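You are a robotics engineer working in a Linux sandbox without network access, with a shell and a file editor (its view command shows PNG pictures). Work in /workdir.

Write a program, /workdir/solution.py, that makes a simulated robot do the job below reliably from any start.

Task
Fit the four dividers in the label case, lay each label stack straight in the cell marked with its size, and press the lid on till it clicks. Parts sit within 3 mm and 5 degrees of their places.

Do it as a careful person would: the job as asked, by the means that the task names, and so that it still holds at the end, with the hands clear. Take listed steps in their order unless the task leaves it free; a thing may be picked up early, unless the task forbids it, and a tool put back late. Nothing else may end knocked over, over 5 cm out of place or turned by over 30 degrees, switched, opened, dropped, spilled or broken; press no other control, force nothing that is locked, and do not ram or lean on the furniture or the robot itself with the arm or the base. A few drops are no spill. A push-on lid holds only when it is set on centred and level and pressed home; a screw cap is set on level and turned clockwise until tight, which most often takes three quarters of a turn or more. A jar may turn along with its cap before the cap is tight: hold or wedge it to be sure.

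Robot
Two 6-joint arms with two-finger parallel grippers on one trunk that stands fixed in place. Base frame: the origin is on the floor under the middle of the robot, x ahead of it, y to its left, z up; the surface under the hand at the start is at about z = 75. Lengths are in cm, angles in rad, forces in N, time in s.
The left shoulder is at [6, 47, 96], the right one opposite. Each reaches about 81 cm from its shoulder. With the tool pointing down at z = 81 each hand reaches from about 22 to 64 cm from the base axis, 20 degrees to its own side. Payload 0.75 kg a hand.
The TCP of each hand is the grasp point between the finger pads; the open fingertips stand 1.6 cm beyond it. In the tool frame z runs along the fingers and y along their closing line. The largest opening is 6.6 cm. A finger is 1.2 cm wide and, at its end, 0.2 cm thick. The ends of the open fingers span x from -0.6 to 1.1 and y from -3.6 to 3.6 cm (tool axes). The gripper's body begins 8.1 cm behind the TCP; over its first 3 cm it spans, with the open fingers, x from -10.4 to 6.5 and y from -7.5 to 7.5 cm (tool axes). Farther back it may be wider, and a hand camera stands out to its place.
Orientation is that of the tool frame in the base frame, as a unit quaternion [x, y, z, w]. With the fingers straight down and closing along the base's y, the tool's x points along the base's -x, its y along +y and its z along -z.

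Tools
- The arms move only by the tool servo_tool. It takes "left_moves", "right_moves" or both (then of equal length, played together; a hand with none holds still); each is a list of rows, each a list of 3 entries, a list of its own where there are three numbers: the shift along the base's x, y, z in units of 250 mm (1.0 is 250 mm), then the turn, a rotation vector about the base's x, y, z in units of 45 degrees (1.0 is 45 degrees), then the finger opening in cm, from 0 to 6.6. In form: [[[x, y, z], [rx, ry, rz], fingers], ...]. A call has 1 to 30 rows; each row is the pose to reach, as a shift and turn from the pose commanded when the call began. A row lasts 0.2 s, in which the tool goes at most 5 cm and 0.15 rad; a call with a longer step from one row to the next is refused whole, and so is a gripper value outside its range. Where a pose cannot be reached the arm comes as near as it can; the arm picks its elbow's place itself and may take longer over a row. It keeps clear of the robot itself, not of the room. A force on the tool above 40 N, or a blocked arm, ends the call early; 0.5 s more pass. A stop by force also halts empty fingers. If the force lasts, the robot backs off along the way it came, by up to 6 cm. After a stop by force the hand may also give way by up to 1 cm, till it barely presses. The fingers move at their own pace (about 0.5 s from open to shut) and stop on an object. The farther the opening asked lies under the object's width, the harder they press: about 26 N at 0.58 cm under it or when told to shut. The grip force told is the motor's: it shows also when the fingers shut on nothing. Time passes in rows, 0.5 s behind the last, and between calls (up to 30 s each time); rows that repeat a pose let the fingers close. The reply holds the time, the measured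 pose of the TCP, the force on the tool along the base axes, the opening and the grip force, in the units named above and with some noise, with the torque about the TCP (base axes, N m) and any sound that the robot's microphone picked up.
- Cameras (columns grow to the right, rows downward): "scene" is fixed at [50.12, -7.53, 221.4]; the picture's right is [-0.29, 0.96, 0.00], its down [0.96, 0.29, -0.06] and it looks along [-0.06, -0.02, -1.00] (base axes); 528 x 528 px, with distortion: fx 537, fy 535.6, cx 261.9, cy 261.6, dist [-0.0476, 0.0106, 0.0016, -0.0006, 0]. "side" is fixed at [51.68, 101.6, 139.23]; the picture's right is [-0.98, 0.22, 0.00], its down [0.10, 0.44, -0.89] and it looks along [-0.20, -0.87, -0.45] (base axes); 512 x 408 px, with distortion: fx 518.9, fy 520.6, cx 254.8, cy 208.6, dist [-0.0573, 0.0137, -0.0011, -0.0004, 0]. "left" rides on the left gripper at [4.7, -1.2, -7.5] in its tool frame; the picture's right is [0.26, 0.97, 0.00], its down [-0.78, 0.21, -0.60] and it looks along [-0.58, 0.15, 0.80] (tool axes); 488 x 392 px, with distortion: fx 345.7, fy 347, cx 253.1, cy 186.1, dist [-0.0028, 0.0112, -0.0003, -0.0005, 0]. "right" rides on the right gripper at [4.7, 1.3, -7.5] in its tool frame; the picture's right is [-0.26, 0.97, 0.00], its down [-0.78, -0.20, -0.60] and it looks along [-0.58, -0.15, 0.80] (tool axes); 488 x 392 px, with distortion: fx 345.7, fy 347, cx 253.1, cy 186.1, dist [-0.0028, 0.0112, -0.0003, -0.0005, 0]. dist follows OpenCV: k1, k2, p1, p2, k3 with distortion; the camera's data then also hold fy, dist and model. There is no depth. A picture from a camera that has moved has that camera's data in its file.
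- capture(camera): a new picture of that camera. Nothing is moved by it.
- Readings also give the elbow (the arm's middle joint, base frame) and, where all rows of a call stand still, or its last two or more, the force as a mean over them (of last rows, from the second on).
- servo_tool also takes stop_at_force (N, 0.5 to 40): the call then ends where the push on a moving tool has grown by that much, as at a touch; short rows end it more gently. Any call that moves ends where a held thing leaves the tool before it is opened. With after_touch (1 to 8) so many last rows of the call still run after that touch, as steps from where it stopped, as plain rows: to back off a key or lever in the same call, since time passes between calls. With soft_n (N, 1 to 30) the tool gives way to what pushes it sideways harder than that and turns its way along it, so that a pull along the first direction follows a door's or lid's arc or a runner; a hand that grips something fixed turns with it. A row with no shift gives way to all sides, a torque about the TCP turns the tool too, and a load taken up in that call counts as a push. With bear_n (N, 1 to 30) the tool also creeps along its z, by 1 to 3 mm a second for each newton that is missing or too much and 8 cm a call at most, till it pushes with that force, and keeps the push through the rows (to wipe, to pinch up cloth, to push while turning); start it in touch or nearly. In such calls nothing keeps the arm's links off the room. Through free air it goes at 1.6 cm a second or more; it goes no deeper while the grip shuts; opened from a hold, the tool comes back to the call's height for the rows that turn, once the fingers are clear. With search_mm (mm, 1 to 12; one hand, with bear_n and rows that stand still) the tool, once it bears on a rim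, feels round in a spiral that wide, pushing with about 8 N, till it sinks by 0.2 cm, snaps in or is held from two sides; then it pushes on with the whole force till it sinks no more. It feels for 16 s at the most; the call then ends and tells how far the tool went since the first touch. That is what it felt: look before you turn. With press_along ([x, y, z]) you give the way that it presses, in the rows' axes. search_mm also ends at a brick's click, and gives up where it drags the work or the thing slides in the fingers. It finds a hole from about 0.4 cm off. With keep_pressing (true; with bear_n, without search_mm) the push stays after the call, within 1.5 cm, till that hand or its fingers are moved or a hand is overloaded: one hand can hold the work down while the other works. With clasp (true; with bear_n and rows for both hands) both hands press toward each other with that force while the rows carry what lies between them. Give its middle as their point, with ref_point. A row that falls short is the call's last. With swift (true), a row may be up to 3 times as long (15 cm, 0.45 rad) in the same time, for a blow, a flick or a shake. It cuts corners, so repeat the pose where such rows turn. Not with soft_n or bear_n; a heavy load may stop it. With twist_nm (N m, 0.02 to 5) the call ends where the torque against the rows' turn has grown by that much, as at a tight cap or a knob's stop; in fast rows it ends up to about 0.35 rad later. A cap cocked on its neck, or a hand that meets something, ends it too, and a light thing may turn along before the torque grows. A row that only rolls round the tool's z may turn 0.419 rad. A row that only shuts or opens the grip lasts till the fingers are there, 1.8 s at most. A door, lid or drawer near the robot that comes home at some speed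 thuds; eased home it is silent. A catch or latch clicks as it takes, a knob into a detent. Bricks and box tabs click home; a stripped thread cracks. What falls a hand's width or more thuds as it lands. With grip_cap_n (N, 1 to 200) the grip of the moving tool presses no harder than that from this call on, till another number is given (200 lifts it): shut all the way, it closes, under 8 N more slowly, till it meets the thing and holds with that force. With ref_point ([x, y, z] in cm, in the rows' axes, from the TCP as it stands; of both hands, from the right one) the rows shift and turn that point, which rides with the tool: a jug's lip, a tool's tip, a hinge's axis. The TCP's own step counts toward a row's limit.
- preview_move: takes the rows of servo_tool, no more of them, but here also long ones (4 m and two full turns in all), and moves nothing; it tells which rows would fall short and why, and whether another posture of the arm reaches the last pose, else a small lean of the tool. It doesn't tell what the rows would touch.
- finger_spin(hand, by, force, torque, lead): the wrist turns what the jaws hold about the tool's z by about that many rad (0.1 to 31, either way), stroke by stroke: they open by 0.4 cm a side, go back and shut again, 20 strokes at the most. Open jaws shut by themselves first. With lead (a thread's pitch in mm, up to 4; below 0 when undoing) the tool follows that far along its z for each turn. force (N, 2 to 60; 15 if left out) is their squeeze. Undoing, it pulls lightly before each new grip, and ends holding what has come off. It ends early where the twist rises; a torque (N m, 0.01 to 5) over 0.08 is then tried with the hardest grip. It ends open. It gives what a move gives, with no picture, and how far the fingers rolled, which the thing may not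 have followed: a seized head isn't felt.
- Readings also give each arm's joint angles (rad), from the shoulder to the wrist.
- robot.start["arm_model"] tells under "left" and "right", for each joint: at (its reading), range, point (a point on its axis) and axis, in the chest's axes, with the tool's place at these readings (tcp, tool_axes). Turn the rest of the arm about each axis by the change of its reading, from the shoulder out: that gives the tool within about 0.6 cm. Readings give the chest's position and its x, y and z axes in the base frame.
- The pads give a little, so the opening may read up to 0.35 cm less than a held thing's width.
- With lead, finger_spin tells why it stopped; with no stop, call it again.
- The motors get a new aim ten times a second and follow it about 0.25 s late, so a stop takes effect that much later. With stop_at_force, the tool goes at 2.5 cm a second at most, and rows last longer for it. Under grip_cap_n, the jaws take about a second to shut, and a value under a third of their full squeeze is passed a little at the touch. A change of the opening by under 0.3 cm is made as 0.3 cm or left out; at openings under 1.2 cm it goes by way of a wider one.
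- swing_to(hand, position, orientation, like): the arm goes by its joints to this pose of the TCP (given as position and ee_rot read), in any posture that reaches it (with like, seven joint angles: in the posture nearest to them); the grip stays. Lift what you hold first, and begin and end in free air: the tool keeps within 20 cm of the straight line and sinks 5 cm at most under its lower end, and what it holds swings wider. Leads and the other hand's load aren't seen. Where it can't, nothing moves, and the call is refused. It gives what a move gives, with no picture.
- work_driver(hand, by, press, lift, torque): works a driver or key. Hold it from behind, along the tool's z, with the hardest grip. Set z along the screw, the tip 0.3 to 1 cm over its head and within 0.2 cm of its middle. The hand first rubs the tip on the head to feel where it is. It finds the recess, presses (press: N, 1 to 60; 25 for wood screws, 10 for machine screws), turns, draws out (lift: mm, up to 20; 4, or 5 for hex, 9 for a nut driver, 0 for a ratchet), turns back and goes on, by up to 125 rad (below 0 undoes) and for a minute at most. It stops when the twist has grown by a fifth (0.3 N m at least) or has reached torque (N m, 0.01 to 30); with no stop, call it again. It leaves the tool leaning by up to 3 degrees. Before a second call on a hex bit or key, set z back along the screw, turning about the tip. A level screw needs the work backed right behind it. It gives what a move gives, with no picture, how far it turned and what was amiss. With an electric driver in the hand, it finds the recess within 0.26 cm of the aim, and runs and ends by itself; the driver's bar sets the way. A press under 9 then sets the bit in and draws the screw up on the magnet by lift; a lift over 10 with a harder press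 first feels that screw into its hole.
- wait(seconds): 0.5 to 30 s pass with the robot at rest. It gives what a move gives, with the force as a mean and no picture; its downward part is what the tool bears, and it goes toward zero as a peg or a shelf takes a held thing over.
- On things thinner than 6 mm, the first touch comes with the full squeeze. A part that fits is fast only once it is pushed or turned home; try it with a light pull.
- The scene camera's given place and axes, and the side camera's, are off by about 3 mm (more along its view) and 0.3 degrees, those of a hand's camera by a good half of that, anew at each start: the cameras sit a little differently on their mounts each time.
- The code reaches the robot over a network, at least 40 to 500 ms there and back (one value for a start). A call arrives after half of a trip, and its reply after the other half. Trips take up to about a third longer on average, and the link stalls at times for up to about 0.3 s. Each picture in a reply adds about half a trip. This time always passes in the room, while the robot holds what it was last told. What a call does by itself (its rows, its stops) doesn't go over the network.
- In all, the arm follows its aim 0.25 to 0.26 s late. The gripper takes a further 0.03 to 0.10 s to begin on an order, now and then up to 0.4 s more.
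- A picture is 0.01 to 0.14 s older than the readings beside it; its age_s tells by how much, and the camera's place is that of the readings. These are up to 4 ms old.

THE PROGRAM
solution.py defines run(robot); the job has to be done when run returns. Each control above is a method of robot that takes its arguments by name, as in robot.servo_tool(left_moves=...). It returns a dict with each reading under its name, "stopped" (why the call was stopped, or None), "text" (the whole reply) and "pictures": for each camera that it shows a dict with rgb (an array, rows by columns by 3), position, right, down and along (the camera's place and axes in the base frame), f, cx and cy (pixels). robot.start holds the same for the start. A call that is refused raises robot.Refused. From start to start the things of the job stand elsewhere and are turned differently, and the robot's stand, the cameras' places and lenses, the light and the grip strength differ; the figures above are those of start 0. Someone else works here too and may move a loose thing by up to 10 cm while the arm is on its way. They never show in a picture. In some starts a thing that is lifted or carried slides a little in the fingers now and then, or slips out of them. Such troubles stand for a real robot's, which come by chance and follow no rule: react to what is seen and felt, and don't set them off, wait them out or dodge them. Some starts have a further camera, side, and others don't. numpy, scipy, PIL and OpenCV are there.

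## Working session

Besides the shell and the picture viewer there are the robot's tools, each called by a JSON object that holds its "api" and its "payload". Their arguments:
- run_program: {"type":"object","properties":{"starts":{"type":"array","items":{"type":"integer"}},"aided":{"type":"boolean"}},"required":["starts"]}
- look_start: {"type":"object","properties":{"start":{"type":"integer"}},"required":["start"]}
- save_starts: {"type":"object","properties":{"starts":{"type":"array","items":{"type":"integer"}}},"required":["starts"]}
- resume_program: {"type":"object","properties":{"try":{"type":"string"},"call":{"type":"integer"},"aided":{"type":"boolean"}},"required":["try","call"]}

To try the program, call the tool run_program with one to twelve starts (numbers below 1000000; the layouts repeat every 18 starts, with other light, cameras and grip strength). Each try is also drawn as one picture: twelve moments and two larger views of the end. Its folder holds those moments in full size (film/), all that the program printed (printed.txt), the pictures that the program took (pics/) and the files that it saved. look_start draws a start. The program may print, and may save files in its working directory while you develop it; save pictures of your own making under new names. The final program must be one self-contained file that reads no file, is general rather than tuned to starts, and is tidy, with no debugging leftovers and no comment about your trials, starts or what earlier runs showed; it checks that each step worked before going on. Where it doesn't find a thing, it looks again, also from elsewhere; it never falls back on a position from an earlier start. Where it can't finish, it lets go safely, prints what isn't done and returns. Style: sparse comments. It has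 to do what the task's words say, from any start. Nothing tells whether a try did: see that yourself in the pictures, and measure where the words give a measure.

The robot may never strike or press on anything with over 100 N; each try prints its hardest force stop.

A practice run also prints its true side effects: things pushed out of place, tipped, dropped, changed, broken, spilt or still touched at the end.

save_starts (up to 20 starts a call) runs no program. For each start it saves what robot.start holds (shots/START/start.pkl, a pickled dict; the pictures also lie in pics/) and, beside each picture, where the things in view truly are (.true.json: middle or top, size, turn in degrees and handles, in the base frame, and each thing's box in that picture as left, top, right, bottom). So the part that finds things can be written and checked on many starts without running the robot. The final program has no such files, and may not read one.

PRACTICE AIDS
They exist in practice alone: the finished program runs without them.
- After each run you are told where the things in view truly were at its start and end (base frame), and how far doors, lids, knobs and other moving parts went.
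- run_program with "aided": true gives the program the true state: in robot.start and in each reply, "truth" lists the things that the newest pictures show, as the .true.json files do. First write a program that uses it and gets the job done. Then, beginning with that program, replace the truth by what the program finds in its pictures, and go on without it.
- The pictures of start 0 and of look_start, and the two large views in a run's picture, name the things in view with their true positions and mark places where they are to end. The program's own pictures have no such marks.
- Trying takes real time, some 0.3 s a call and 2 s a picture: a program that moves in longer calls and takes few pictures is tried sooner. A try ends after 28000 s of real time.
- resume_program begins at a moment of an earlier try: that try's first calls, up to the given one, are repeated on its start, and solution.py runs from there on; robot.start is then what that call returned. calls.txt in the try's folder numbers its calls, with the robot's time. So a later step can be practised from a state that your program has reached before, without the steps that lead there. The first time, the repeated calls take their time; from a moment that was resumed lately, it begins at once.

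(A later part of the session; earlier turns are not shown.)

```bash
cd /workdir && ls && wc -l src/* && cat src/a_base.py
```

```text
__pycache__
dev.py
devtools.py
dry.py
exp.py
exp1.py
exp_full.py
fake.py
kin.py
pics
plot.py
replay.py
runs
sheet.py
shots
solution.py
src
start0
t1.pkl
t1.py
t10.py
t11.py
t12.py
t13.pkl
t13.py
t14.py
t15.py
t2.py
t3.py
t4.pkl
t4.py
t5.py
t6.py
t7.py
t8.py
t9.py
vis.py
viz
  221 src/a_base.py
  120 src/b_see.py
  287 src/c_world.py
  173 src/d_job.py
  208 src/e_steps.py
 1009 total
"""Fits the dividers, the label stacks and the lid of the label case. Lengths in cm."""
import itertools

import cv2
import numpy as np
from scipy.spatial.transform import Rotation

X, Y, Z = np.eye(3)
NONE = np.zeros(3)
DEG = np.pi / 180
SIGNS = (-1, 1)

TABLE = 75.0
TRAY_FLOOR = TABLE + 0.4
CASE = np.array([15.6, 18.6, 3.0])
WALL, CASE_FLOOR = 0.3, 0.47
PITCH = np.array([5.1, 6.1])
STACK = np.array([2.7, 4.8, 2.3])
BAND = 3.2
LONG, SHORT, THICK, HIGH = 17.9, 14.9, 0.3, 2.0
RACK_PITCH = 3.5
RACK = np.array([20.0, 38.0])
LID = np.array([16.3, 19.3, 0.8])
HANDLE = np.array([1.35, 4.85, 3.22])
LID_SEAT = 2.38

# size: colour of its band and mark, and its cell
SIZES = {
    'L': ((45, 90, 185), (1, -1)), 'M': ((50, 140, 65), (1, 0)), 'S': ((235, 205, 45), (1, 1)),
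    'XXXL': ((115, 65, 165), (0, -1)), 'XXL': ((230, 125, 40), (0, 0)), 'XL': ((205, 50, 48), (0, 1)),
    '6XL': ((230, 230, 230), (-1, -1)), '5XL': ((55, 160, 165), (-1, 0)), '4XL': ((235, 160, 190), (-1, 1)),
}
DARK, SLATE, GREY, PALE, WHITE = (50, 50, 52), (90, 96, 108), (130, 132, 135), (185, 190, 190), (215, 220, 222)
BEIGE, MILKY = (175, 168, 145), (150, 156, 168)


class Trouble(Exception):
    """A step did not work out."""


# ---------------------------------------------------------------- geometry

def turn(vector):
    return Rotation.from_rotvec(vector).as_matrix()


def pose(position=NONE, rotation=np.eye(3)):
    T = np.eye(4)
    T[:3, :3], T[:3, 3] = rotation, position
    return T


def flat(x, y, z, yaw=0.0):
    return pose((x, y, z), turn(Z * yaw))


def yaw_of(T):
    return np.arctan2(T[1, 0], T[0, 0])


def inv(T):
    return pose(-T[:3, :3].T @ T[:3, 3], T[:3, :3].T)


def apply(T, points):
    return np.asarray(points, float) @ T[:3, :3].T + T[:3, 3]


def twist(x):
    return pose(x[:3], turn(x[3:]))


def shifted(T, x):
    """T moved by x[:3] and turned about its own origin by x[3:], both in the outer axes."""
    return pose(T[:3, 3] + x[:3], turn(x[3:]) @ T[:3, :3])


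def raised(T, height):
    return pose(Z * height) @ T


def diff(A, B):
    return np.r_[A[:3, 3] - B[:3, 3], Rotation.from_matrix(A[:3, :3] @ B[:3, :3].T).as_rotvec()]


def spread(shift, angle):
    return np.r_[np.ones(3) * shift, np.ones(3) * angle * DEG]


def on_table(shift, angle):
    return np.array([shift, shift, 0.02, 0.1 * DEG, 0.1 * DEG, angle * DEG])


# ---------------------------------------------------------------- shapes

def edge(a, b, out, inner, outer, seen=NONE, unseen=NONE):
    """Points on an edge that shows while the face `seen` looks at the eye and the face `unseen` does not."""
    a, b = np.array(a, float), np.array(b, float)
    length = np.linalg.norm(b - a)
    count = int(np.clip(length / 0.2, 2, 8 + length * 1.5))
    return [np.r_[a + (b - a) * (k + 0.5) / count, (b - a) / length, out, inner, outer, seen, unseen, count ** -0.6]
            for k in range(count)]


def frame(centre, size, inner, outer, sign=1):
    """The four edges of a level rectangle."""
    rows = []
    for (u, v), s in itertools.product(((X, Y), (Y, X)), SIGNS):
        middle, half = centre + s * u * (u[:2] @ size[:2]) / 2, v * (v[:2] @ size[:2] / 2 - 0.15)
        rows += edge(middle - half, middle + half, s * sign * u, inner, outer)
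    return rows


def outline(box, colour, ground, skip=lambda u, v: False):
    """The edges of a box that can be its silhouette."""
    centre, size = box
    rows = []
    for (i, j), s, t in itertools.product(itertools.permutations(range(3), 2), SIGNS, SIGNS):
        u, v, w = s * np.eye(3)[i], t * np.eye(3)[j], np.eye(3)[3 - i - j]
        middle, half = centre + (u + v) * size / 2, w * np.maximum(size / 2 - 0.12, size / 5)
        if not skip(u, v):
            rows += edge(middle - half, middle + half, u + v, colour, ground, u, v)
    return rows


def block(x, y, bottom, size):
    return np.array([x, y, bottom + size[2] / 2]), np.array(size, float)


class Shape:
    """Edges for the hand cameras, boxes that hide things, and a sketch from above for the scene camera."""

    def __init__(self, edges, boxes=(), sketch=()):
        rows = np.array(edges)
        self.point, self.along, self.out, self.inner, self.outer, self.seen, self.unseen = np.hsplit(rows[:, :21], 7)
        self.weight, self.boxes, self.sketch = rows[:, 21], boxes, sketch


def case_shape():
    edges = frame(Z * CASE[2], CASE, WHITE, DARK) + frame(Z * CASE[2], CASE - 2 * WALL, WHITE, GREY, -1)
    sketch = [(0, 0, *CASE[:2], PALE)]
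    for colour, cell in SIZES.values():
        x, y = PITCH * cell
        edges += frame(np.array([x, y, CASE_FLOOR]), (3.59, 4.59), GREY if min(colour) > 150 else colour, PALE)
        sketch.append((x, y, 3.6, 4.6, colour))
    boxes = []
    for s in SIGNS:
        boxes += [block(s * (CASE[0] - WALL) / 2, 0, 0, (WALL, CASE[1], CASE[2])),
                  block(0, s * (CASE[1] - WALL) / 2, 0, (CASE[0], WALL, CASE[2]))]
        for t in SIGNS:
            boxes += [block(s * 7.3, t * PITCH[1] / 2, CASE_FLOOR, (0.4, 0.9, 1.9)),
                      block(s * PITCH[0] / 2, t * 8.8, CASE_FLOOR, (0.9, 0.4, 1.9))]
    return Shape(edges, boxes, sketch)


def stack_shape(colour):
    width, length, height = STACK
    end = (length - BAND) / 2
    edges = outline(block(0, 0, 0, (width, BAND, height)), colour, GREY, lambda u, v: u[1] or v[1] or u[2] + v[2] < 1)
    for s in SIGNS:
        edges += outline(block(0, s * (length - end) / 2, 0, (width - 0.06, end, height - 0.03)), DARK, GREY,
                         lambda u, v: s * (u[1] + v[1]) < 0 or u[2] + v[2] < 0)
        y = s * BAND / 2
        edges += edge((-1.2, y, height), (1.2, y, height), s * Y, colour, DARK, Z)
        for t in SIGNS:
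            edges += edge((t * width / 2, y, 0.8), (t * width / 2, y, height - 0.2), s * Y, colour, DARK, t * X)
    sketch = [(0, 0, width + 2.4, length + 2, GREY), (0, 0, width, length, DARK), (0, 0, width, BAND, colour)]
    return Shape(edges, [block(0, 0, 0, STACK)], sketch)


def band_shape(colour):
    """A stack in the shade of a cell, where only the top of its band stands out."""
    return Shape(frame(Z * STACK[2], (STACK[0], BAND), colour, 0.3 * np.array(colour)), [block(0, 0, 0, STACK)])


def divider_shape(length):
    box = block(0, 0, 0, (length, THICK, HIGH))
    edges = outline(box, DARK, BEIGE, lambda u, v: not (u[0] or v[0]))
    notch, half = PITCH[1] / 2 if length == LONG else PITCH[0] / 2, length / 2 - 0.15
    for (a, b), s in itertools.product(((-half, -notch - 0.5), (0.5 - notch, notch - 0.5), (notch + 0.5, half)), SIGNS):
        y = s * THICK / 2
        edges += edge((a, y, HIGH), (b, y, HIGH), s * Y + Z, SLATE, BEIGE, Z, s * Y)
        edges += edge((a, y, HIGH), (b, y, HIGH), s * Y - Z, SLATE, DARK, Z, -s * Y)
        edges += edge((a, y, 0), (b, y, 0), s * Y - Z, DARK, BEIGE, s * Y, -Z)
    return Shape(edges, [box])


def lid_shape(ground):
    cap = block(0, 0, 0, LID)
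    handle = block(0, 0, LID[2], HANDLE - Z * LID[2])
    edges = outline(handle, DARK, PALE) + outline(cap, DARK, GREY, lambda u, v: v[2] >= 0)
    for u, s in itertools.product((X, Y), SIGNS):
        middle, half = (s * u / 2 + Z) * LID, (X + Y - u) * (LID / 2 - 0.4)
        edges += edge(middle - half, middle + half, s * u - Z, MILKY, DARK, Z, -s * u)
        edges += edge(middle - half, middle + half, s * u + Z, MILKY, ground, Z, s * u)
    return Shape(edges, [cap, handle], [(0, 0, 11, 14, PALE), (0, 0, *HANDLE[:2], SLATE)])


def fingers_shape(gap):
    edges = []
    for s in SIGNS:
        front, back = np.array([0.79, s * gap / 2, 1.75]), np.array([-0.19, s * (gap / 2 - 0.01), 1.74])
        outer, rise, fall = front + s * 0.175 * Y, np.array([0.199, s * 0.441, -1]), np.array([-0.365, s * 0.101, -1])
        edges += edge(front + 0.15 * (back - front), front + 0.85 * (back - front), -s * Y, DARK, PALE)
        edges += edge(outer + 0.2 * rise, outer + 3 * rise, (1, s * 0.5, 0.5), DARK, PALE)
        edges += edge(back + 0.2 * fall, back + 4 * fall, -s * Y, DARK, PALE)
    return Shape(edges)


def finger_hulls(gap):
    hulls = []
    for s in SIGNS:
        hulls.append([(x + dx * d, s * (gap / 2 + y + dy * d), 1.75 - d)
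                      for d in (0, 7.5) for x, dx in ((0.79, 0.2), (-0.19, -0.365)) for y, dy in ((0, 0.1), (0.18, 0.44))])
        hulls.append([(x, s * (gap / 2 + y), z)
                      for x, z in ((2.25, -3.85), (2.8, -4.4), (3.1, -6.5), (0, -6.5), (0, -4)) for y in (0.58, 3.4)])
    return hulls


BODY_HULLS = [list(itertools.product(*ranges)) for ranges in (
    ((-3.5, 3.5), (-7.5, 7.5), (-12, -6)), ((-10.4, 6.5), (-2.8, 2.8), (-14, -7.5)), ((-4, 4), (-4, 4), (-24, -10)))]
```

```bash
cd /workdir && cat src/b_see.py
```

```text
# ---------------------------------------------------------------- pictures

def sample(image, uv):
    grid = uv.reshape(len(uv), -1, 2).astype(np.float32)
    values = cv2.remap(image, grid, None, cv2.INTER_LINEAR, borderMode=cv2.BORDER_REPLICATE)
    return values.reshape(uv.shape[:-1] + image.shape[2:])


def tone(rgb):
    return np.log(np.asarray(rgb, np.float32) + 20)


def unit(v):
    return v / (np.linalg.norm(v, axis=-1, keepdims=True) + 1e-9)


class View:
    def __init__(self, picture, camera=None):
        self.camera, self.rgb = camera, picture['rgb'].astype(np.float32)
        self.focal = np.array([picture['f'], picture.get('fy', picture['f'])])
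        self.centre, self.dist = np.array([picture['cx'], picture['cy']]), picture.get('dist', np.zeros(5))
        self.told = pose(picture['position'], np.stack([picture['right'], picture['down'], picture['along']], 1))
        self.sharp = cv2.GaussianBlur(self.rgb, (0, 0), 0.6)
        self.soft = tone(cv2.GaussianBlur(self.rgb, (0, 0), 1.2))
        self.mask = np.zeros(self.rgb.shape[:2], np.uint8)

    def eye(self):
        return self.camera.pose if self.camera else self.told

    def project(self, points):
        p = apply(inv(self.eye()), points)
        x, y = np.moveaxis(p[..., :2] / np.maximum(p[..., 2:], 0.5), -1, 0)
        r = np.minimum(x * x + y * y, 2)
        k1, k2, p1, p2, k3 = self.dist
        gain = 1 + r * (k1 + r * (k2 + r * k3))
        bent = [x * gain + 2 * p1 * x * y + p2 * (r + 2 * x * x), y * gain + p1 * (r + 2 * y * y) + 2 * p2 * x * y]
        return np.stack(bent, -1) * self.focal + self.centre

    def cover(self, T, hulls):
        for hull in hulls:
            points = apply(T, hull)
            if apply(inv(self.eye()), points)[:, 2].max() > 1:
                corners = cv2.convexHull(np.round(self.project(points)).astype(np.int32))
                cv2.fillConvexPoly(self.mask, corners, 1)
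                cv2.polylines(self.mask, [corners], True, 1, 6)

    def free(self, uv):
        height, width = self.mask.shape
        u, v = np.moveaxis(np.round(uv).astype(int), -1, 0)
        inside = (u >= 2) & (u < width - 2) & (v >= 2) & (v < height - 2)
        return inside & (self.mask[np.clip(v, 0, height - 1), np.clip(u, 0, width - 1)] == 0)

    def find_edges(self, uv, normal, contrast, reach):
        """Offset along the normal, and trust, of the nearest step in colour of the expected kind."""
        s = np.arange(-reach - 1.5, reach + 1.6, 0.5)
        across = np.array([-1.5, 0, 1.5])[:, None] * (normal[:, ::-1] * (-1, 1))[:, None, None]
        points = uv[:, None, None] + s[:, None, None] * normal[:, None, None] + across
        level = (sample(self.sharp, points).mean(2) * unit(contrast)[:, None]).sum(2)
        slope = (level[:, 2:] - level[:, :-2]) * self.free(points[:, 1:-1, 1])
        before, here, after, s = slope[:, :-2], slope[:, 1:-1], slope[:, 2:], s[2:-2]
        merit = (here >= before) * (here > after) * np.sqrt(np.maximum(here, 0)) * np.exp(-0.6 * (s / reach) ** 2)
        best = np.arange(len(uv)), merit.argmax(1)
        a, b, c = before[best], here[best], after[best]
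        offset = s[best[1]] + 0.5 * np.clip(0.5 * (a - c) / np.minimum(a - 2 * b + c, -1e-6), -1, 1)
        return offset, (merit[best] > 0) * np.clip((b - 2.5) / 8, 0, 1)

    def match(self, uv, normal, contrast, weight, reach):
        """Score and shift at which the edges lie best on the picture."""
        line = np.arange(-reach, reach + 1, 2)
        shifts = np.stack(np.meshgrid(line, line), -1).reshape(-1, 2)
        at = uv[:, None] + shifts
        step = sample(self.soft, at + 2 * normal[:, None]) - sample(self.soft, at - 2 * normal[:, None])
        along = np.maximum((step * unit(contrast)[:, None]).sum(2), 0)
        alike = along / (np.linalg.norm(step, axis=2) + 0.03)
        strong = np.minimum(along / (0.5 * np.linalg.norm(contrast, axis=1)[:, None]), 1)
        score = weight @ (strong * alike ** 4 * self.free(at)) * (1 - 0.15 * (shifts ** 2).sum(1) / reach ** 2)
        return score.max(), shifts[score.argmax()]


class Plan:
    """The scene camera's picture as a map of the table at one height."""
    ORIGIN, EXTENT, SCALE = np.array([15.0, -85.0]), (62, 140), 4

    def __init__(self, view, height):
        x, y = np.indices(np.multiply(self.EXTENT, self.SCALE)) / self.SCALE + self.ORIGIN[:, None, None]
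        self.xy = np.stack([x, y], -1)
        self.rgb = sample(view.sharp, view.project(np.stack([x, y, np.full_like(x, height)], -1)))
        self.map = self.channels(self.rgb)

    @staticmethod
    def channels(rgb):
        return tone(rgb) @ np.float32([[0.33, 1, 0.55], [0.33, -1, 0.55], [0.33, 0, -1.1]])

    def scores(self, sketch, yaws):
        """For each place, how well the sketch fits there and at which yaw."""
        half = np.max([(abs(x) + w / 2, abs(y) + h / 2) for x, y, w, h, _ in sketch], 0)
        rows, cols = np.int32(half * self.SCALE)
        grid = np.moveaxis(np.mgrid[-rows:rows + 1, -cols:cols + 1], 0, -1) / self.SCALE
        padded = cv2.copyMakeBorder(self.map, rows, rows, cols, cols, cv2.BORDER_REPLICATE)
        scores = []
        for yaw in yaws:
            local = grid @ turn(Z * yaw)[:2, :2]
            image = np.ones(grid.shape[:2] + (3,)) * sketch[0][4]
            for x, y, w, h, colour in sketch:
                inside = np.clip((np.array([w, h]) / 2 - abs(local - (x, y))) * self.SCALE + 0.5, 0, 1)
                image += inside.prod(2)[..., None] * (colour - image)
            pattern = self.channels(cv2.GaussianBlur(image, (0, 0), 0.9))
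            scores.append(cv2.matchTemplate(padded, pattern, cv2.TM_CCOEFF_NORMED))
        return np.max(scores, 0), np.asarray(yaws)[np.argmax(scores, 0)]

    def plain(self, size):
        """Where the ground is pale and not strongly coloured."""
        mean = cv2.blur(self.rgb, (size * self.SCALE,) * 2)
        return (mean.min(2) > 0.6 * mean.max(2)) & (mean.mean(2) > 0.5 * np.percentile(self.rgb.mean(2), 97))

    def best(self, score, yaw):
        at = np.unravel_index(score.argmax(), score.shape)
        return score[at], self.xy[at], yaw[at]
```

```bash
cd /workdir && cat src/c_world.py
```

```text
# ---------------------------------------------------------------- what is where

class Body:
    """A pose in a parent body, or in the base frame, with its place in the world's filter."""

    def __init__(self, world, name, shape=None, parent=None, local=None):
        self.world, self.name, self.shape, self.parent, self.local = world, name, shape, parent, local
        self.slot, self.play = world.enter(self), on_table(0.7, 3)

    @property
    def pose(self):
        return self.parent.pose @ self.local if self.parent else self.local

    def put(self, T, sigma, parent=None):
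        self.parent, self.local = parent, inv(parent.pose) @ T if parent else T
        self.world.loosen(self.slot, sigma, keep=0)

    def loosen(self, sigma):
        self.world.loosen(self.slot, sigma)

    def nudge(self, x):
        if self.local is not None:
            self.local = self.local @ twist(x[self.slot])

    def motions(self):
        """For each part of the state that moves the body: slot, centre of turning and the twist it causes."""
        T = self.pose
        return [(self.slot, T[:3, 3], np.kron(np.eye(2), T[:3, :3]))] + (self.parent.motions() if self.parent else [])


class Sighting:
    """The edge points of some bodies that a view should show."""

    def __init__(self, view, bodies, solids):
        eye, parts = view.eye(), []
        for k, body in enumerate(bodies):
            shape, T = body.shape, body.pose
            to_eye = unit(apply(inv(T), eye[:3, 3]) - shape.point)
            shown = ((to_eye * shape.seen).sum(1) > 0.02) | ~shape.seen.any(1)
            shown &= ((to_eye * shape.unseen).sum(1) < 0.02) | ~shape.unseen.any(1)
            points = apply(T, shape.point)
            uv, depth = view.project(points), apply(inv(eye), points)[:, 2]
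            step = 0.02 * view.focal[0] / np.maximum(depth, 1)
            along, out = (view.project(apply(T, shape.point + 0.02 * d)) - uv for d in (shape.along, shape.out))
            normal = unit(along)[:, ::-1] * (-1, 1)
            side = (out * normal).sum(1)
            shown &= (depth > 2) & view.free(uv) & (np.linalg.norm(along, axis=1) > 0.2 * step) & (abs(side) > 0.1 * step)
            shown[shown] = ~self.hidden(eye[:3, 3], points[shown], solids)
            columns = (np.full(len(uv), k), shape.point, uv, normal * np.sign(side)[:, None], shape.inner, shape.outer, shape.weight)
            parts.append([column[shown] for column in columns])
        self.bodies = bodies
        self.owner, self.point, self.uv, self.normal, self.inner, self.outer, self.weight = map(np.concatenate, zip(*parts))

    @staticmethod
    def hidden(eye, points, solids):
        hit, distance = np.zeros(len(points), bool), np.linalg.norm(points - eye, axis=1)
        for T, size in solids:
            start = apply(inv(T), eye)
            ray = apply(inv(T), points) - start + 1e-9
            a, b = (-size / 2 - start) / ray, (size / 2 - start) / ray
            enter, leave = np.minimum(a, b).max(1), np.maximum(a, b).min(1)
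            hit |= ((np.minimum(leave, 1) - enter) * distance > 0.08) & (leave > 0)
        return hit

    def points(self):
        poses = np.array([body.pose for body in self.bodies])[self.owner]
        return np.einsum('nij,nj->ni', poses[:, :3, :3], self.point) + poses[:, :3, 3]

    def jacobian(self, view, direction, size):
        """How the points move in the picture, along `direction`, with the state."""
        points = self.points()
        uv = view.project(points)
        slope = np.stack([((view.project(points + 1e-3 * e) - uv) * direction).sum(1) / 1e-3 for e in (X, Y, Z)], 1)
        H = np.zeros((len(points), size))
        for body, share in [(view.camera, -np.ones(len(uv)))] + [(b, self.owner == k) for k, b in enumerate(self.bodies)]:
            for slot, centre, motion in body.motions():
                H[:, slot] += share[:, None] * (np.c_[slope, np.cross(points - centre, slope)] @ motion)
        return uv, H


class World:
    """A Kalman filter over the arms' errors, the cameras' mounts and the poses of all things."""

    def __init__(self):
        self.members, self.cov = [], np.zeros((0, 0))

    def enter(self, member):
        if member not in self.members:
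            self.members.append(member)
        self.cov = np.pad(self.cov, (0, 6))
        return slice(len(self.cov) - 6, len(self.cov))

    def loosen(self, slot, sigma, keep=1.0):
        self.cov[slot] *= keep
        self.cov[:, slot] *= keep
        self.cov[slot, slot] += np.diag(np.square(sigma))

    def solids(self):
        return [(body.pose @ pose(centre), size) for body in self.members
                if isinstance(body, Body) and body.shape and body.local is not None for centre, size in body.shape.boxes]

    def search(self, view, seen):
        """Where the edge points lie in the picture, within what is known of their places."""
        few = np.linspace(0, len(seen.uv) - 1, min(len(seen.uv), 150)).astype(int)
        points, weight = seen.points(), seen.weight[few]
        middle, arm = points.mean(0), seen.uv - seen.uv.mean(0)
        H = np.stack([seen.jacobian(view, e, len(self.cov))[1] for e in np.eye(2)], 1)
        shift = H.mean(0)
        roll = (arm[:, :1] * H[:, 1] - arm[:, 1:] * H[:, 0]).sum(0) / (arm ** 2).sum()
        reach = 2 * int(np.clip(1.5 * np.sqrt(np.linalg.eigvalsh(shift @ self.cov @ shift.T)[1]) + 2, 2, 40))
        stride = 3 / np.sqrt((arm ** 2).sum(1).mean())
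        count = int(min(2.5 * np.sqrt(roll @ self.cov @ roll), 0.3) / stride + 0.5)
        best = -1, None
        for angle in stride * np.arange(-count, count + 1):
            uv = view.project((points - middle) @ turn(Z * angle).T + middle)
            score, offset = view.match(uv[few], seen.normal[few], tone(seen.outer[few]) - tone(seen.inner[few]), weight, reach)
            if score > best[0]:
                best = score, uv + offset
        return best[1]

    def fit(self, view, bodies, least=0.5):
        """Corrects the state by the bodies' edges in the view, if enough of them are found."""
        before, size = [dict(vars(member)) for member in self.members], len(self.cov)
        x = np.zeros(size)

        def restore():
            for member, state in zip(self.members, before):
                vars(member).update(state)

        def solve(H, miss, weight):
            gain = np.eye(size) + (H.T * weight) @ H @ self.cov
            pull = np.linalg.solve(gain, (H.T * weight) @ (miss + H @ x))
            x[:] = self.cov @ pull
            restore()
            for member in self.members:
                member.nudge(x)
            return gain, x @ pull

        seen = Sighting(view, bodies, self.solids())
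        if len(seen.uv) < 12:
            return False
        found = self.search(view, seen)
        for _ in range(2):
            (uv, across), (_, down) = (seen.jacobian(view, e, size) for e in np.eye(2))
            solve(np.r_[across, down], (found - uv).T.ravel(), 1 / len(uv))
        for reach in (6, 4, 2.5, 2):
            seen = Sighting(view, bodies, self.solids())
            if len(seen.uv) < 12:
                restore()
                return False
            offset, trust = view.find_edges(seen.uv, seen.normal, seen.outer - seen.inner, reach)
            found = seen.uv + offset[:, None] * seen.normal
            for _ in range(3):
                uv, H = seen.jacobian(view, seen.normal, size)
                miss = ((found - uv) * seen.normal).sum(1)
                gain, surprise = solve(H, miss, trust / (1 + (3.5 * miss / reach) ** 2) ** 2)
        share = np.average((abs(miss) < 1.2) & (trust > 0.1), weights=seen.weight)
        DEV.fit(locals())  #DEV
        if share < least or surprise > 80:
            restore()
            return False
        cov = self.cov @ np.linalg.inv(gain)
        self.cov = (cov + cov.T) / 2
        return True


# ---------------------------------------------------------------- arms

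DOWN = np.diag([-1.0, 1.0, -1.0])
TIP = np.array([0.3, 0, 1.75])
UPPER_ARM, FOREARM, HAND = np.array([5.97, 0, 29.98]), 30.0, 19.95
REACH = 58.3


def hand(tip, heading, tilt, lean=0.0):
    """Tool pose with the fingertips at `tip` and the wrist leaning by `tilt` toward `heading` and by `lean` to its left."""
    R = turn(Z * heading * DEG) @ turn(-X * lean * DEG) @ turn(Y * tilt * DEG) @ DOWN
    return pose(tip - R @ TIP, R)


class Arm:
    """Moves the true tool, as the filter knows it, and makes up for the joints' dead bands."""
    DEAD_BAND = np.array([3.0, 14.0, 6.5, 2.0, 3.0, 2.0]) / 1000
    COMPLIANCE = 4.5e-5
    WOBBLE = spread(0.07, 0.25)

    def __init__(self, robot, world, name):
        self.robot, self.world, self.name, self.side = robot, world, name, 1 if name == 'left' else -1
        self.shoulder = np.array([6.0, 47.0 * self.side, 96.0])
        self.offset, self.wobble, self.slack = np.zeros((3, 6))
        self.offset_slot, self.wobble_slot = world.enter(self), world.enter(self)
        world.loosen(self.offset_slot, np.array([1.2, 1.0, 1.2, 3.0, 1.5, 2.5]) * DEG)
        world.loosen(self.wobble_slot, self.WOBBLE)
        along = unit(np.array([-0.5765, 0.1533 * self.side, 0.8025]))
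        right = unit(np.cross(along, Z))
        self.camera = Body(world, 'camera', None, self, pose((4.7, -1.25 * self.side, -7.5), np.c_[right, np.cross(along, right), along]))
        self.camera.loosen(spread(0.17, 0.15))
        self.fingers, self.fingers_seen = Body(world, 'fingers', None, self, pose()), 0
        self.read(robot.start)
        self.aim, self.opening = self.forward(self.q)[0], 6.6

    def forward(self, q):
        """Tool pose and Jacobian at these joint angles."""
        R, p, axes = np.eye(3), self.shoulder, []
        roll = -self.side * Z
        for angle, axis, link in zip(q, (roll, Y, Y, roll, Y, roll), (NONE, UPPER_ARM, FOREARM * Z, NONE, NONE, HAND * Z)):
            axes.append((p, R @ axis))
            R = R @ cv2.Rodrigues(axis * angle)[0]
            p = p + R @ link
        at, axis = np.swapaxes(axes, 0, 1)
        return pose(p, R), np.c_[np.cross(axis, p - at), axis].T

    def joints(self, T):
        """Joint angles for a tool pose, elbow up."""
        x, y, z = apply(T, -HAND * Z) - self.shoulder
        upper, span = np.linalg.norm(UPPER_ARM), np.linalg.norm((x, y, z))
        bend = np.arccos(np.clip((span ** 2 - upper ** 2 - FOREARM ** 2) / (2 * upper * FOREARM), -1, 1))
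        pitch = np.arctan2(np.hypot(x, y), z) - np.arctan2(FOREARM * np.sin(bend), upper + FOREARM * np.cos(bend))
        bearing, kink = np.arctan2(y, x), np.arctan2(UPPER_ARM[0], UPPER_ARM[2])
        wrist = (turn(Z * bearing) @ turn(Y * (pitch + bend))).T @ T[:3, :3]
        a, b, c = Rotation.from_matrix(wrist).as_euler('ZYZ')
        return np.array([-self.side * bearing, pitch - kink, bend + kink, -self.side * a, b, -self.side * c])

    def stretch(self, T):
        """Distance of the wrist from the shoulder."""
        return np.linalg.norm(apply(T, -HAND * Z) - self.shoulder)

    def reaches(self, T, margin=0.0):
        q = self.joints(T) - self.offset
        return self.stretch(T) < REACH - margin and q[1] < 1.15 and 0.25 < q[4] < 2.1 and abs(q[5]) < 2.95 - 0.05 * margin

    def within_reach(self, T):
        """T, drawn toward the shoulder as far as need be."""
        toward = unit((self.shoulder - apply(T, -HAND * Z)) * (1, 1, 0))
        return pose(toward * 1.03 * max(0, self.stretch(T) - REACH + 0.3)) @ T

    def read(self, reply):
        told = pose(reply[self.name + '_position'], Rotation.from_quat(reply[self.name + '_ee_rot']).as_matrix())
        self.q = self.joints(told)
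        self.gap, self.force = reply[self.name + '_finger_gap'], np.array(reply[self.name + '_force'])
        self.nudge(np.zeros(len(self.world.cov)))

    def nudge(self, x):
        self.offset, self.wobble = self.offset + x[self.offset_slot], self.wobble + x[self.wobble_slot]
        T, self.jacobian = self.forward(self.q + self.offset)
        self.pose = shifted(T, self.wobble)

    def motions(self):
        return [(self.offset_slot, self.pose[:3, 3], self.jacobian), (self.wobble_slot, self.pose[:3, 3], np.eye(6))]

    def plan(self, targets, pace):
        """Poses to command on the way through the targets: straight over short ways, by the joints over long ones."""
        way = diff(targets[-1], self.pose)
        keep = np.exp(-np.linalg.norm(way[:3]) / 10 - np.linalg.norm(way[3:]) / 0.4)
        self.world.loosen(self.wobble_slot, self.WOBBLE * np.sqrt(1.03 - keep ** 2), keep)
        self.wobble = self.wobble * keep
        path = [self.q + self.offset]
        for target in targets:
            first, last = path[-1], self.joints(shifted(target, -self.wobble))
            start = self.forward(first)[0]
            way = diff(self.forward(last)[0], start)
            angle = max(np.linalg.norm(way[3:]), abs(last - first)[5] - abs(last - first)[3])
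            count = int(1.2 * max(np.linalg.norm(way[:3]) / pace, angle / min(0.135, pace / 8))) + 1
            straight = np.linalg.norm(way[:2]) < 6 and angle < 0.5
            for f in np.interp(np.arange(1, count + 1) / count, (0, 0.7, 1), (0, 0.84, 1)):
                path.append(self.joints(shifted(start, way * f)) if straight else first + (last - first) * f)
        aims = [self.aim]
        for before, q in zip(path, path[1:]):
            self.slack = np.clip(self.slack + (q - before) / 0.001, -1, 1)
            way = diff(self.forward(q - self.offset + self.DEAD_BAND * self.slack)[0], aims[-1])
            count = int(max(np.linalg.norm(way[:3]) / 4.95, np.linalg.norm(way[3:]) / 0.149)) + 1
            aims += [shifted(aims[-1], way * (k + 1) / count) for k in range(count)]
        return aims[1:]

    def harder(self, force):
        """The command that makes the tool, where it is, press down harder by this force."""
        return self.forward(self.joints(self.aim) - self.COMPLIANCE * force * self.jacobian[2])[0]

    def row(self, aim):
        way = diff(aim, self.aim)
        return [list(way[:3] / 25), list(way[3:] / (np.pi / 4)), self.opening]

    def anchor(self, gain):
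        """In free air, the arm's rest shows where its command lies."""
        self.aim = shifted(self.aim, gain * diff(self.forward(self.q + self.DEAD_BAND * self.slack)[0], self.aim))
```

```bash
cd /workdir && cat src/d_job.py
```

```text
# ---------------------------------------------------------------- the job

class Job:
    def __init__(self, robot):
        self.robot, self.world = robot, World()
        self.left, self.right = self.arms = [Arm(robot, self.world, name) for name in ('left', 'right')]
        self.case = Body(self.world, 'case', case_shape())
        self.lid = Body(self.world, 'lid', lid_shape(BEIGE))
        self.stacks = [Body(self.world, size, stack_shape(colour)) for size, (colour, _) in SIZES.items()]
        self.dividers = [Body(self.world, 'long divider' if n == LONG else 'short divider', divider_shape(n)) for n in (LONG, SHORT) * 2]
        self.snapped = False

    # ---- moving

    def play(self, aims, pause=0, **options):
        """Commands each arm's list of poses; tells why it stopped early, if it did."""
        count = max(map(len, aims.values())) + pause
        aims = {arm: rows + rows[-1:] * (count - len(rows)) for arm, rows in aims.items()}
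        for first in range(0, count, 30):
            moves = {arm.name + '_moves': [arm.row(aim) for aim in rows[first:first + 30]] for arm, rows in aims.items()}
            reply = self.robot.servo_tool(**moves, **options)
            self.snapped |= 'snap' in reply['text'] or 'click' in reply['text']
            DEV.reply = reply  #DEV
            for arm in self.arms:
                arm.read(reply)
            for arm, rows in aims.items():
                arm.aim = rows[first:first + 30][-1]
            if reply['stopped']:
                for arm in aims:
                    arm.anchor(1.0)
                return reply['stopped']

    def move(self, ways, pace=4.2, touching=False, **options):
        """Takes each arm through its list of tool poses."""
        aims = {arm: arm.plan(targets, pace) if targets else [arm.aim] for arm, targets in ways.items()}
        stopped = self.play(aims, **options)
        DEV.move(locals())  #DEV
        if stopped:
            raise Trouble(f'an arm was stopped: {stopped}')
        if not touching:
            for arm in ways:
                arm.anchor(1.0 if len(aims[arm]) > 3 else 0.6)

    def go(self, arm, *targets, **options):
        self.move({arm: targets}, **options)

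    def press(self, arms, force):
        """Bears down in steps till each arm feels this force or something snaps home."""
        self.snapped = False
        for _ in range(4 + int(force / 3)):
            missing = {arm: force - np.linalg.norm(arm.force) for arm in arms}
            if max(missing.values()) < 1.5 or self.snapped:
                break
            stopped = self.play({arm: [arm.harder(np.clip(0.8 * lack, 0, 4))] for arm, lack in missing.items()}, pause=1)
            DEV.say('  press', *[a.force for a in arms], arms[0].pose[:3, 3], self.snapped, stopped)  #DEV
            if stopped:
                break

    def settle(self, arm, target, shift, angle, tries=3):
        """Corrects the tool's pose till it lies within these limits, given along and across the fingers and in height."""
        level = turn(Z * yaw_of(target))
        for _ in range(tries):
            miss = diff(target, arm.pose)
            if (abs(miss[:3] @ level) < shift).all() and np.linalg.norm(miss[3:]) < angle * DEG:
                break
            self.go(arm, target, pace=2.0)

    def grip(self, arm, opening, **options):
        arm.opening = opening
        self.go(arm, touching=True, pause=1, **options)

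    def over(self, arm, target, height=TABLE + 11):
        """A way to the target that crosses the things at a safe height."""
        if np.linalg.norm(diff(target, arm.pose)[:2]) < 2:
            return [target]
        return [raised(T, height - T[2, 3]) for T in (arm.pose, target) if T[2, 3] < height - 0.5] + [target]

    def home(self, arm):
        return hand((12, 22 * arm.side, 98), 90 * arm.side, 0)

    # ---- looking

    def view(self, arm):
        view = View(self.robot.capture(camera=arm.name)['pictures'][arm.name], arm.camera)
        if arm.gap > 6 and arm.fingers_seen < 3:
            arm.fingers.shape = fingers_shape(arm.gap)
            arm.fingers_seen += self.world.fit(view, [arm.fingers], least=0.55)
        for other in self.arms:
            view.cover(other.pose, finger_hulls(other.gap) + (BODY_HULLS if other is not arm else []))
        return view

    def spot(self, view, *bodies, least=0.5):
        """Fits things, allowing for a push or a slide since they were last seen."""
        for share in (0.07, 1):
            for body in bodies:
                body.loosen(share * body.play)
            if self.world.fit(view, bodies, least):
                return True
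        return False

    def aim_camera(self, arm, point, bearing, elevation, distance):
        """Tool pose whose camera sees the point from that side, just ahead of the open fingers."""
        away = turn(Z * bearing * DEG) @ turn(-Y * elevation * DEG) @ X
        right = turn(Z * bearing * DEG) @ -Y
        R = np.c_[right, np.cross(-away, right), -away] @ turn(-X * 7 * DEG)
        return pose(point + distance * away, R) @ inv(arm.camera.local)

    def survey(self, bodies):
        """Finds things anew in the scene camera's picture, with the arms out of its way."""
        self.move({arm: self.over(arm, self.home(arm), TABLE + 18) for arm in self.arms})
        view = View(self.robot.capture(camera='scene')['pictures']['scene'])
        yaws = np.arange(-30, 31, 3) * DEG
        if self.case in bodies:
            plan = Plan(view, TABLE + CASE_FLOOR)
            score, xy, yaw = plan.best(*plan.scores(self.case.shape.sketch, yaws))
            self.case.put(flat(*xy, TABLE, yaw), on_table(0.5, 2))
            DEV.say('case', score, xy, yaw / DEG)  #DEV
        if self.lid in bodies:
            plan = Plan(view, TRAY_FLOOR + HANDLE[2] - 0.5)
            scores, turns = plan.scores(self.lid.shape.sketch, yaws)
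            score, xy, yaw = plan.best(scores * plan.plain(10), turns)
            self.lid.put(flat(*xy, TRAY_FLOOR, yaw), on_table(0.6, 3))
            DEV.say('lid', score, xy, yaw / DEG)  #DEV
        rack = [(divider, RACK[1] / 2 - (k + 1) * RACK_PITCH) for k, divider in enumerate(self.dividers) if divider in bodies]
        if rack:
            plan = Plan(view, TRAY_FLOOR + 0.5 * HIGH)
            sketch = [(0, 0, *(RACK + 3), DARK), (0, 0, *RACK, BEIGE)] + [(0, y, SHORT, 0.4, GREY) for _, y in rack]
            score, xy, yaw = plan.best(*plan.scores(sketch, yaws / 2))
            for divider, y in rack:
                divider.put(flat(*xy, TRAY_FLOOR, yaw) @ pose(y * Y), on_table(0.45, 1.5))
            DEV.say('rack', score, xy, yaw / DEG, rack[0][0].pose[:2, 3])  #DEV
        stacks = [stack for stack in self.stacks if stack in bodies]
        if stacks:
            self.find_stacks(Plan(view, TRAY_FLOOR + STACK[2] - 0.2), stacks)

    def find_stacks(self, plan, stacks):
        hue = cv2.blur(plan.map, (9, 9))[..., 1:]
        hue -= np.median(hue[(abs(hue).max(2) < 0.2) & plan.plain(2)], 0)
        light = tone(plan.rgb).max(2)
        ends = cv2.erode(cv2.blur(light, (1, 7)), np.ones((1, 3)))
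        ends = np.maximum(np.roll(ends, 8, 1), np.roll(ends, -8, 1))
        banded = cv2.dilate(np.clip((cv2.blur(light, (9, 7)) - ends) / 0.3, 0, 1), np.ones((3, 3)))
        banded *= (abs((plan.xy - self.case.pose[:2, 3]) @ self.case.pose[:2, :2]) > CASE[:2] / 2).any(2)
        maps = []
        for stack in stacks:
            scores, turns = plan.scores(stack.shape.sketch, np.arange(-18, 19, 6) * DEG)
            want = 0.62 * plan.channels(SIZES[stack.name][0])[1:]
            maps.append((scores * banded / (1 + ((hue - want) ** 2).sum(2) / (0.12 + 0.25 * np.linalg.norm(want)) ** 2), turns))
        near = np.linalg.norm(plan.xy - np.median([plan.best(*m)[1] for m in maps], 0), axis=2) < 24
        merit = np.array([scores * near for scores, _ in maps])
        for _ in stacks:
            k = merit.max((1, 2)).argmax()
            score, xy, yaw = plan.best(merit[k], maps[k][1])
            merit[k], merit[:, np.linalg.norm(plan.xy - xy, axis=2) < 3] = -1, -1
            stacks[k].put(flat(*xy, TRAY_FLOOR, yaw), on_table(0.5, 5))
            DEV.say(stacks[k].name, score, xy, yaw / DEG)  #DEV

    def calibrate(self):
        """Learns the arms' errors from the case, seen from two sides."""
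        for near, heading, tilt, bearing in (((0, -1, 12), -90, 33, 125), ((-6, -2, 8), -35, 10, 90)):
            above = self.right.within_reach(hand(self.case.pose[:3, 3] + near, heading, tilt))
            self.move({self.right: [above], self.left: [self.watch_pose(bearing)]})
            for arm in (self.right, self.left):
                self.spot(self.view(arm), self.case)

    def watch_pose(self, bearing):
        return self.left.within_reach(self.aim_camera(self.left, apply(self.case.pose, 2 * Z), bearing, 38, 30))

    def aside(self, arm):
        """A waiting pose clear of the other arm's work."""
        return hand((34, self.case.pose[1, 3] + 9 + 30 * arm.side, 90), 90 * arm.side, 20)
```

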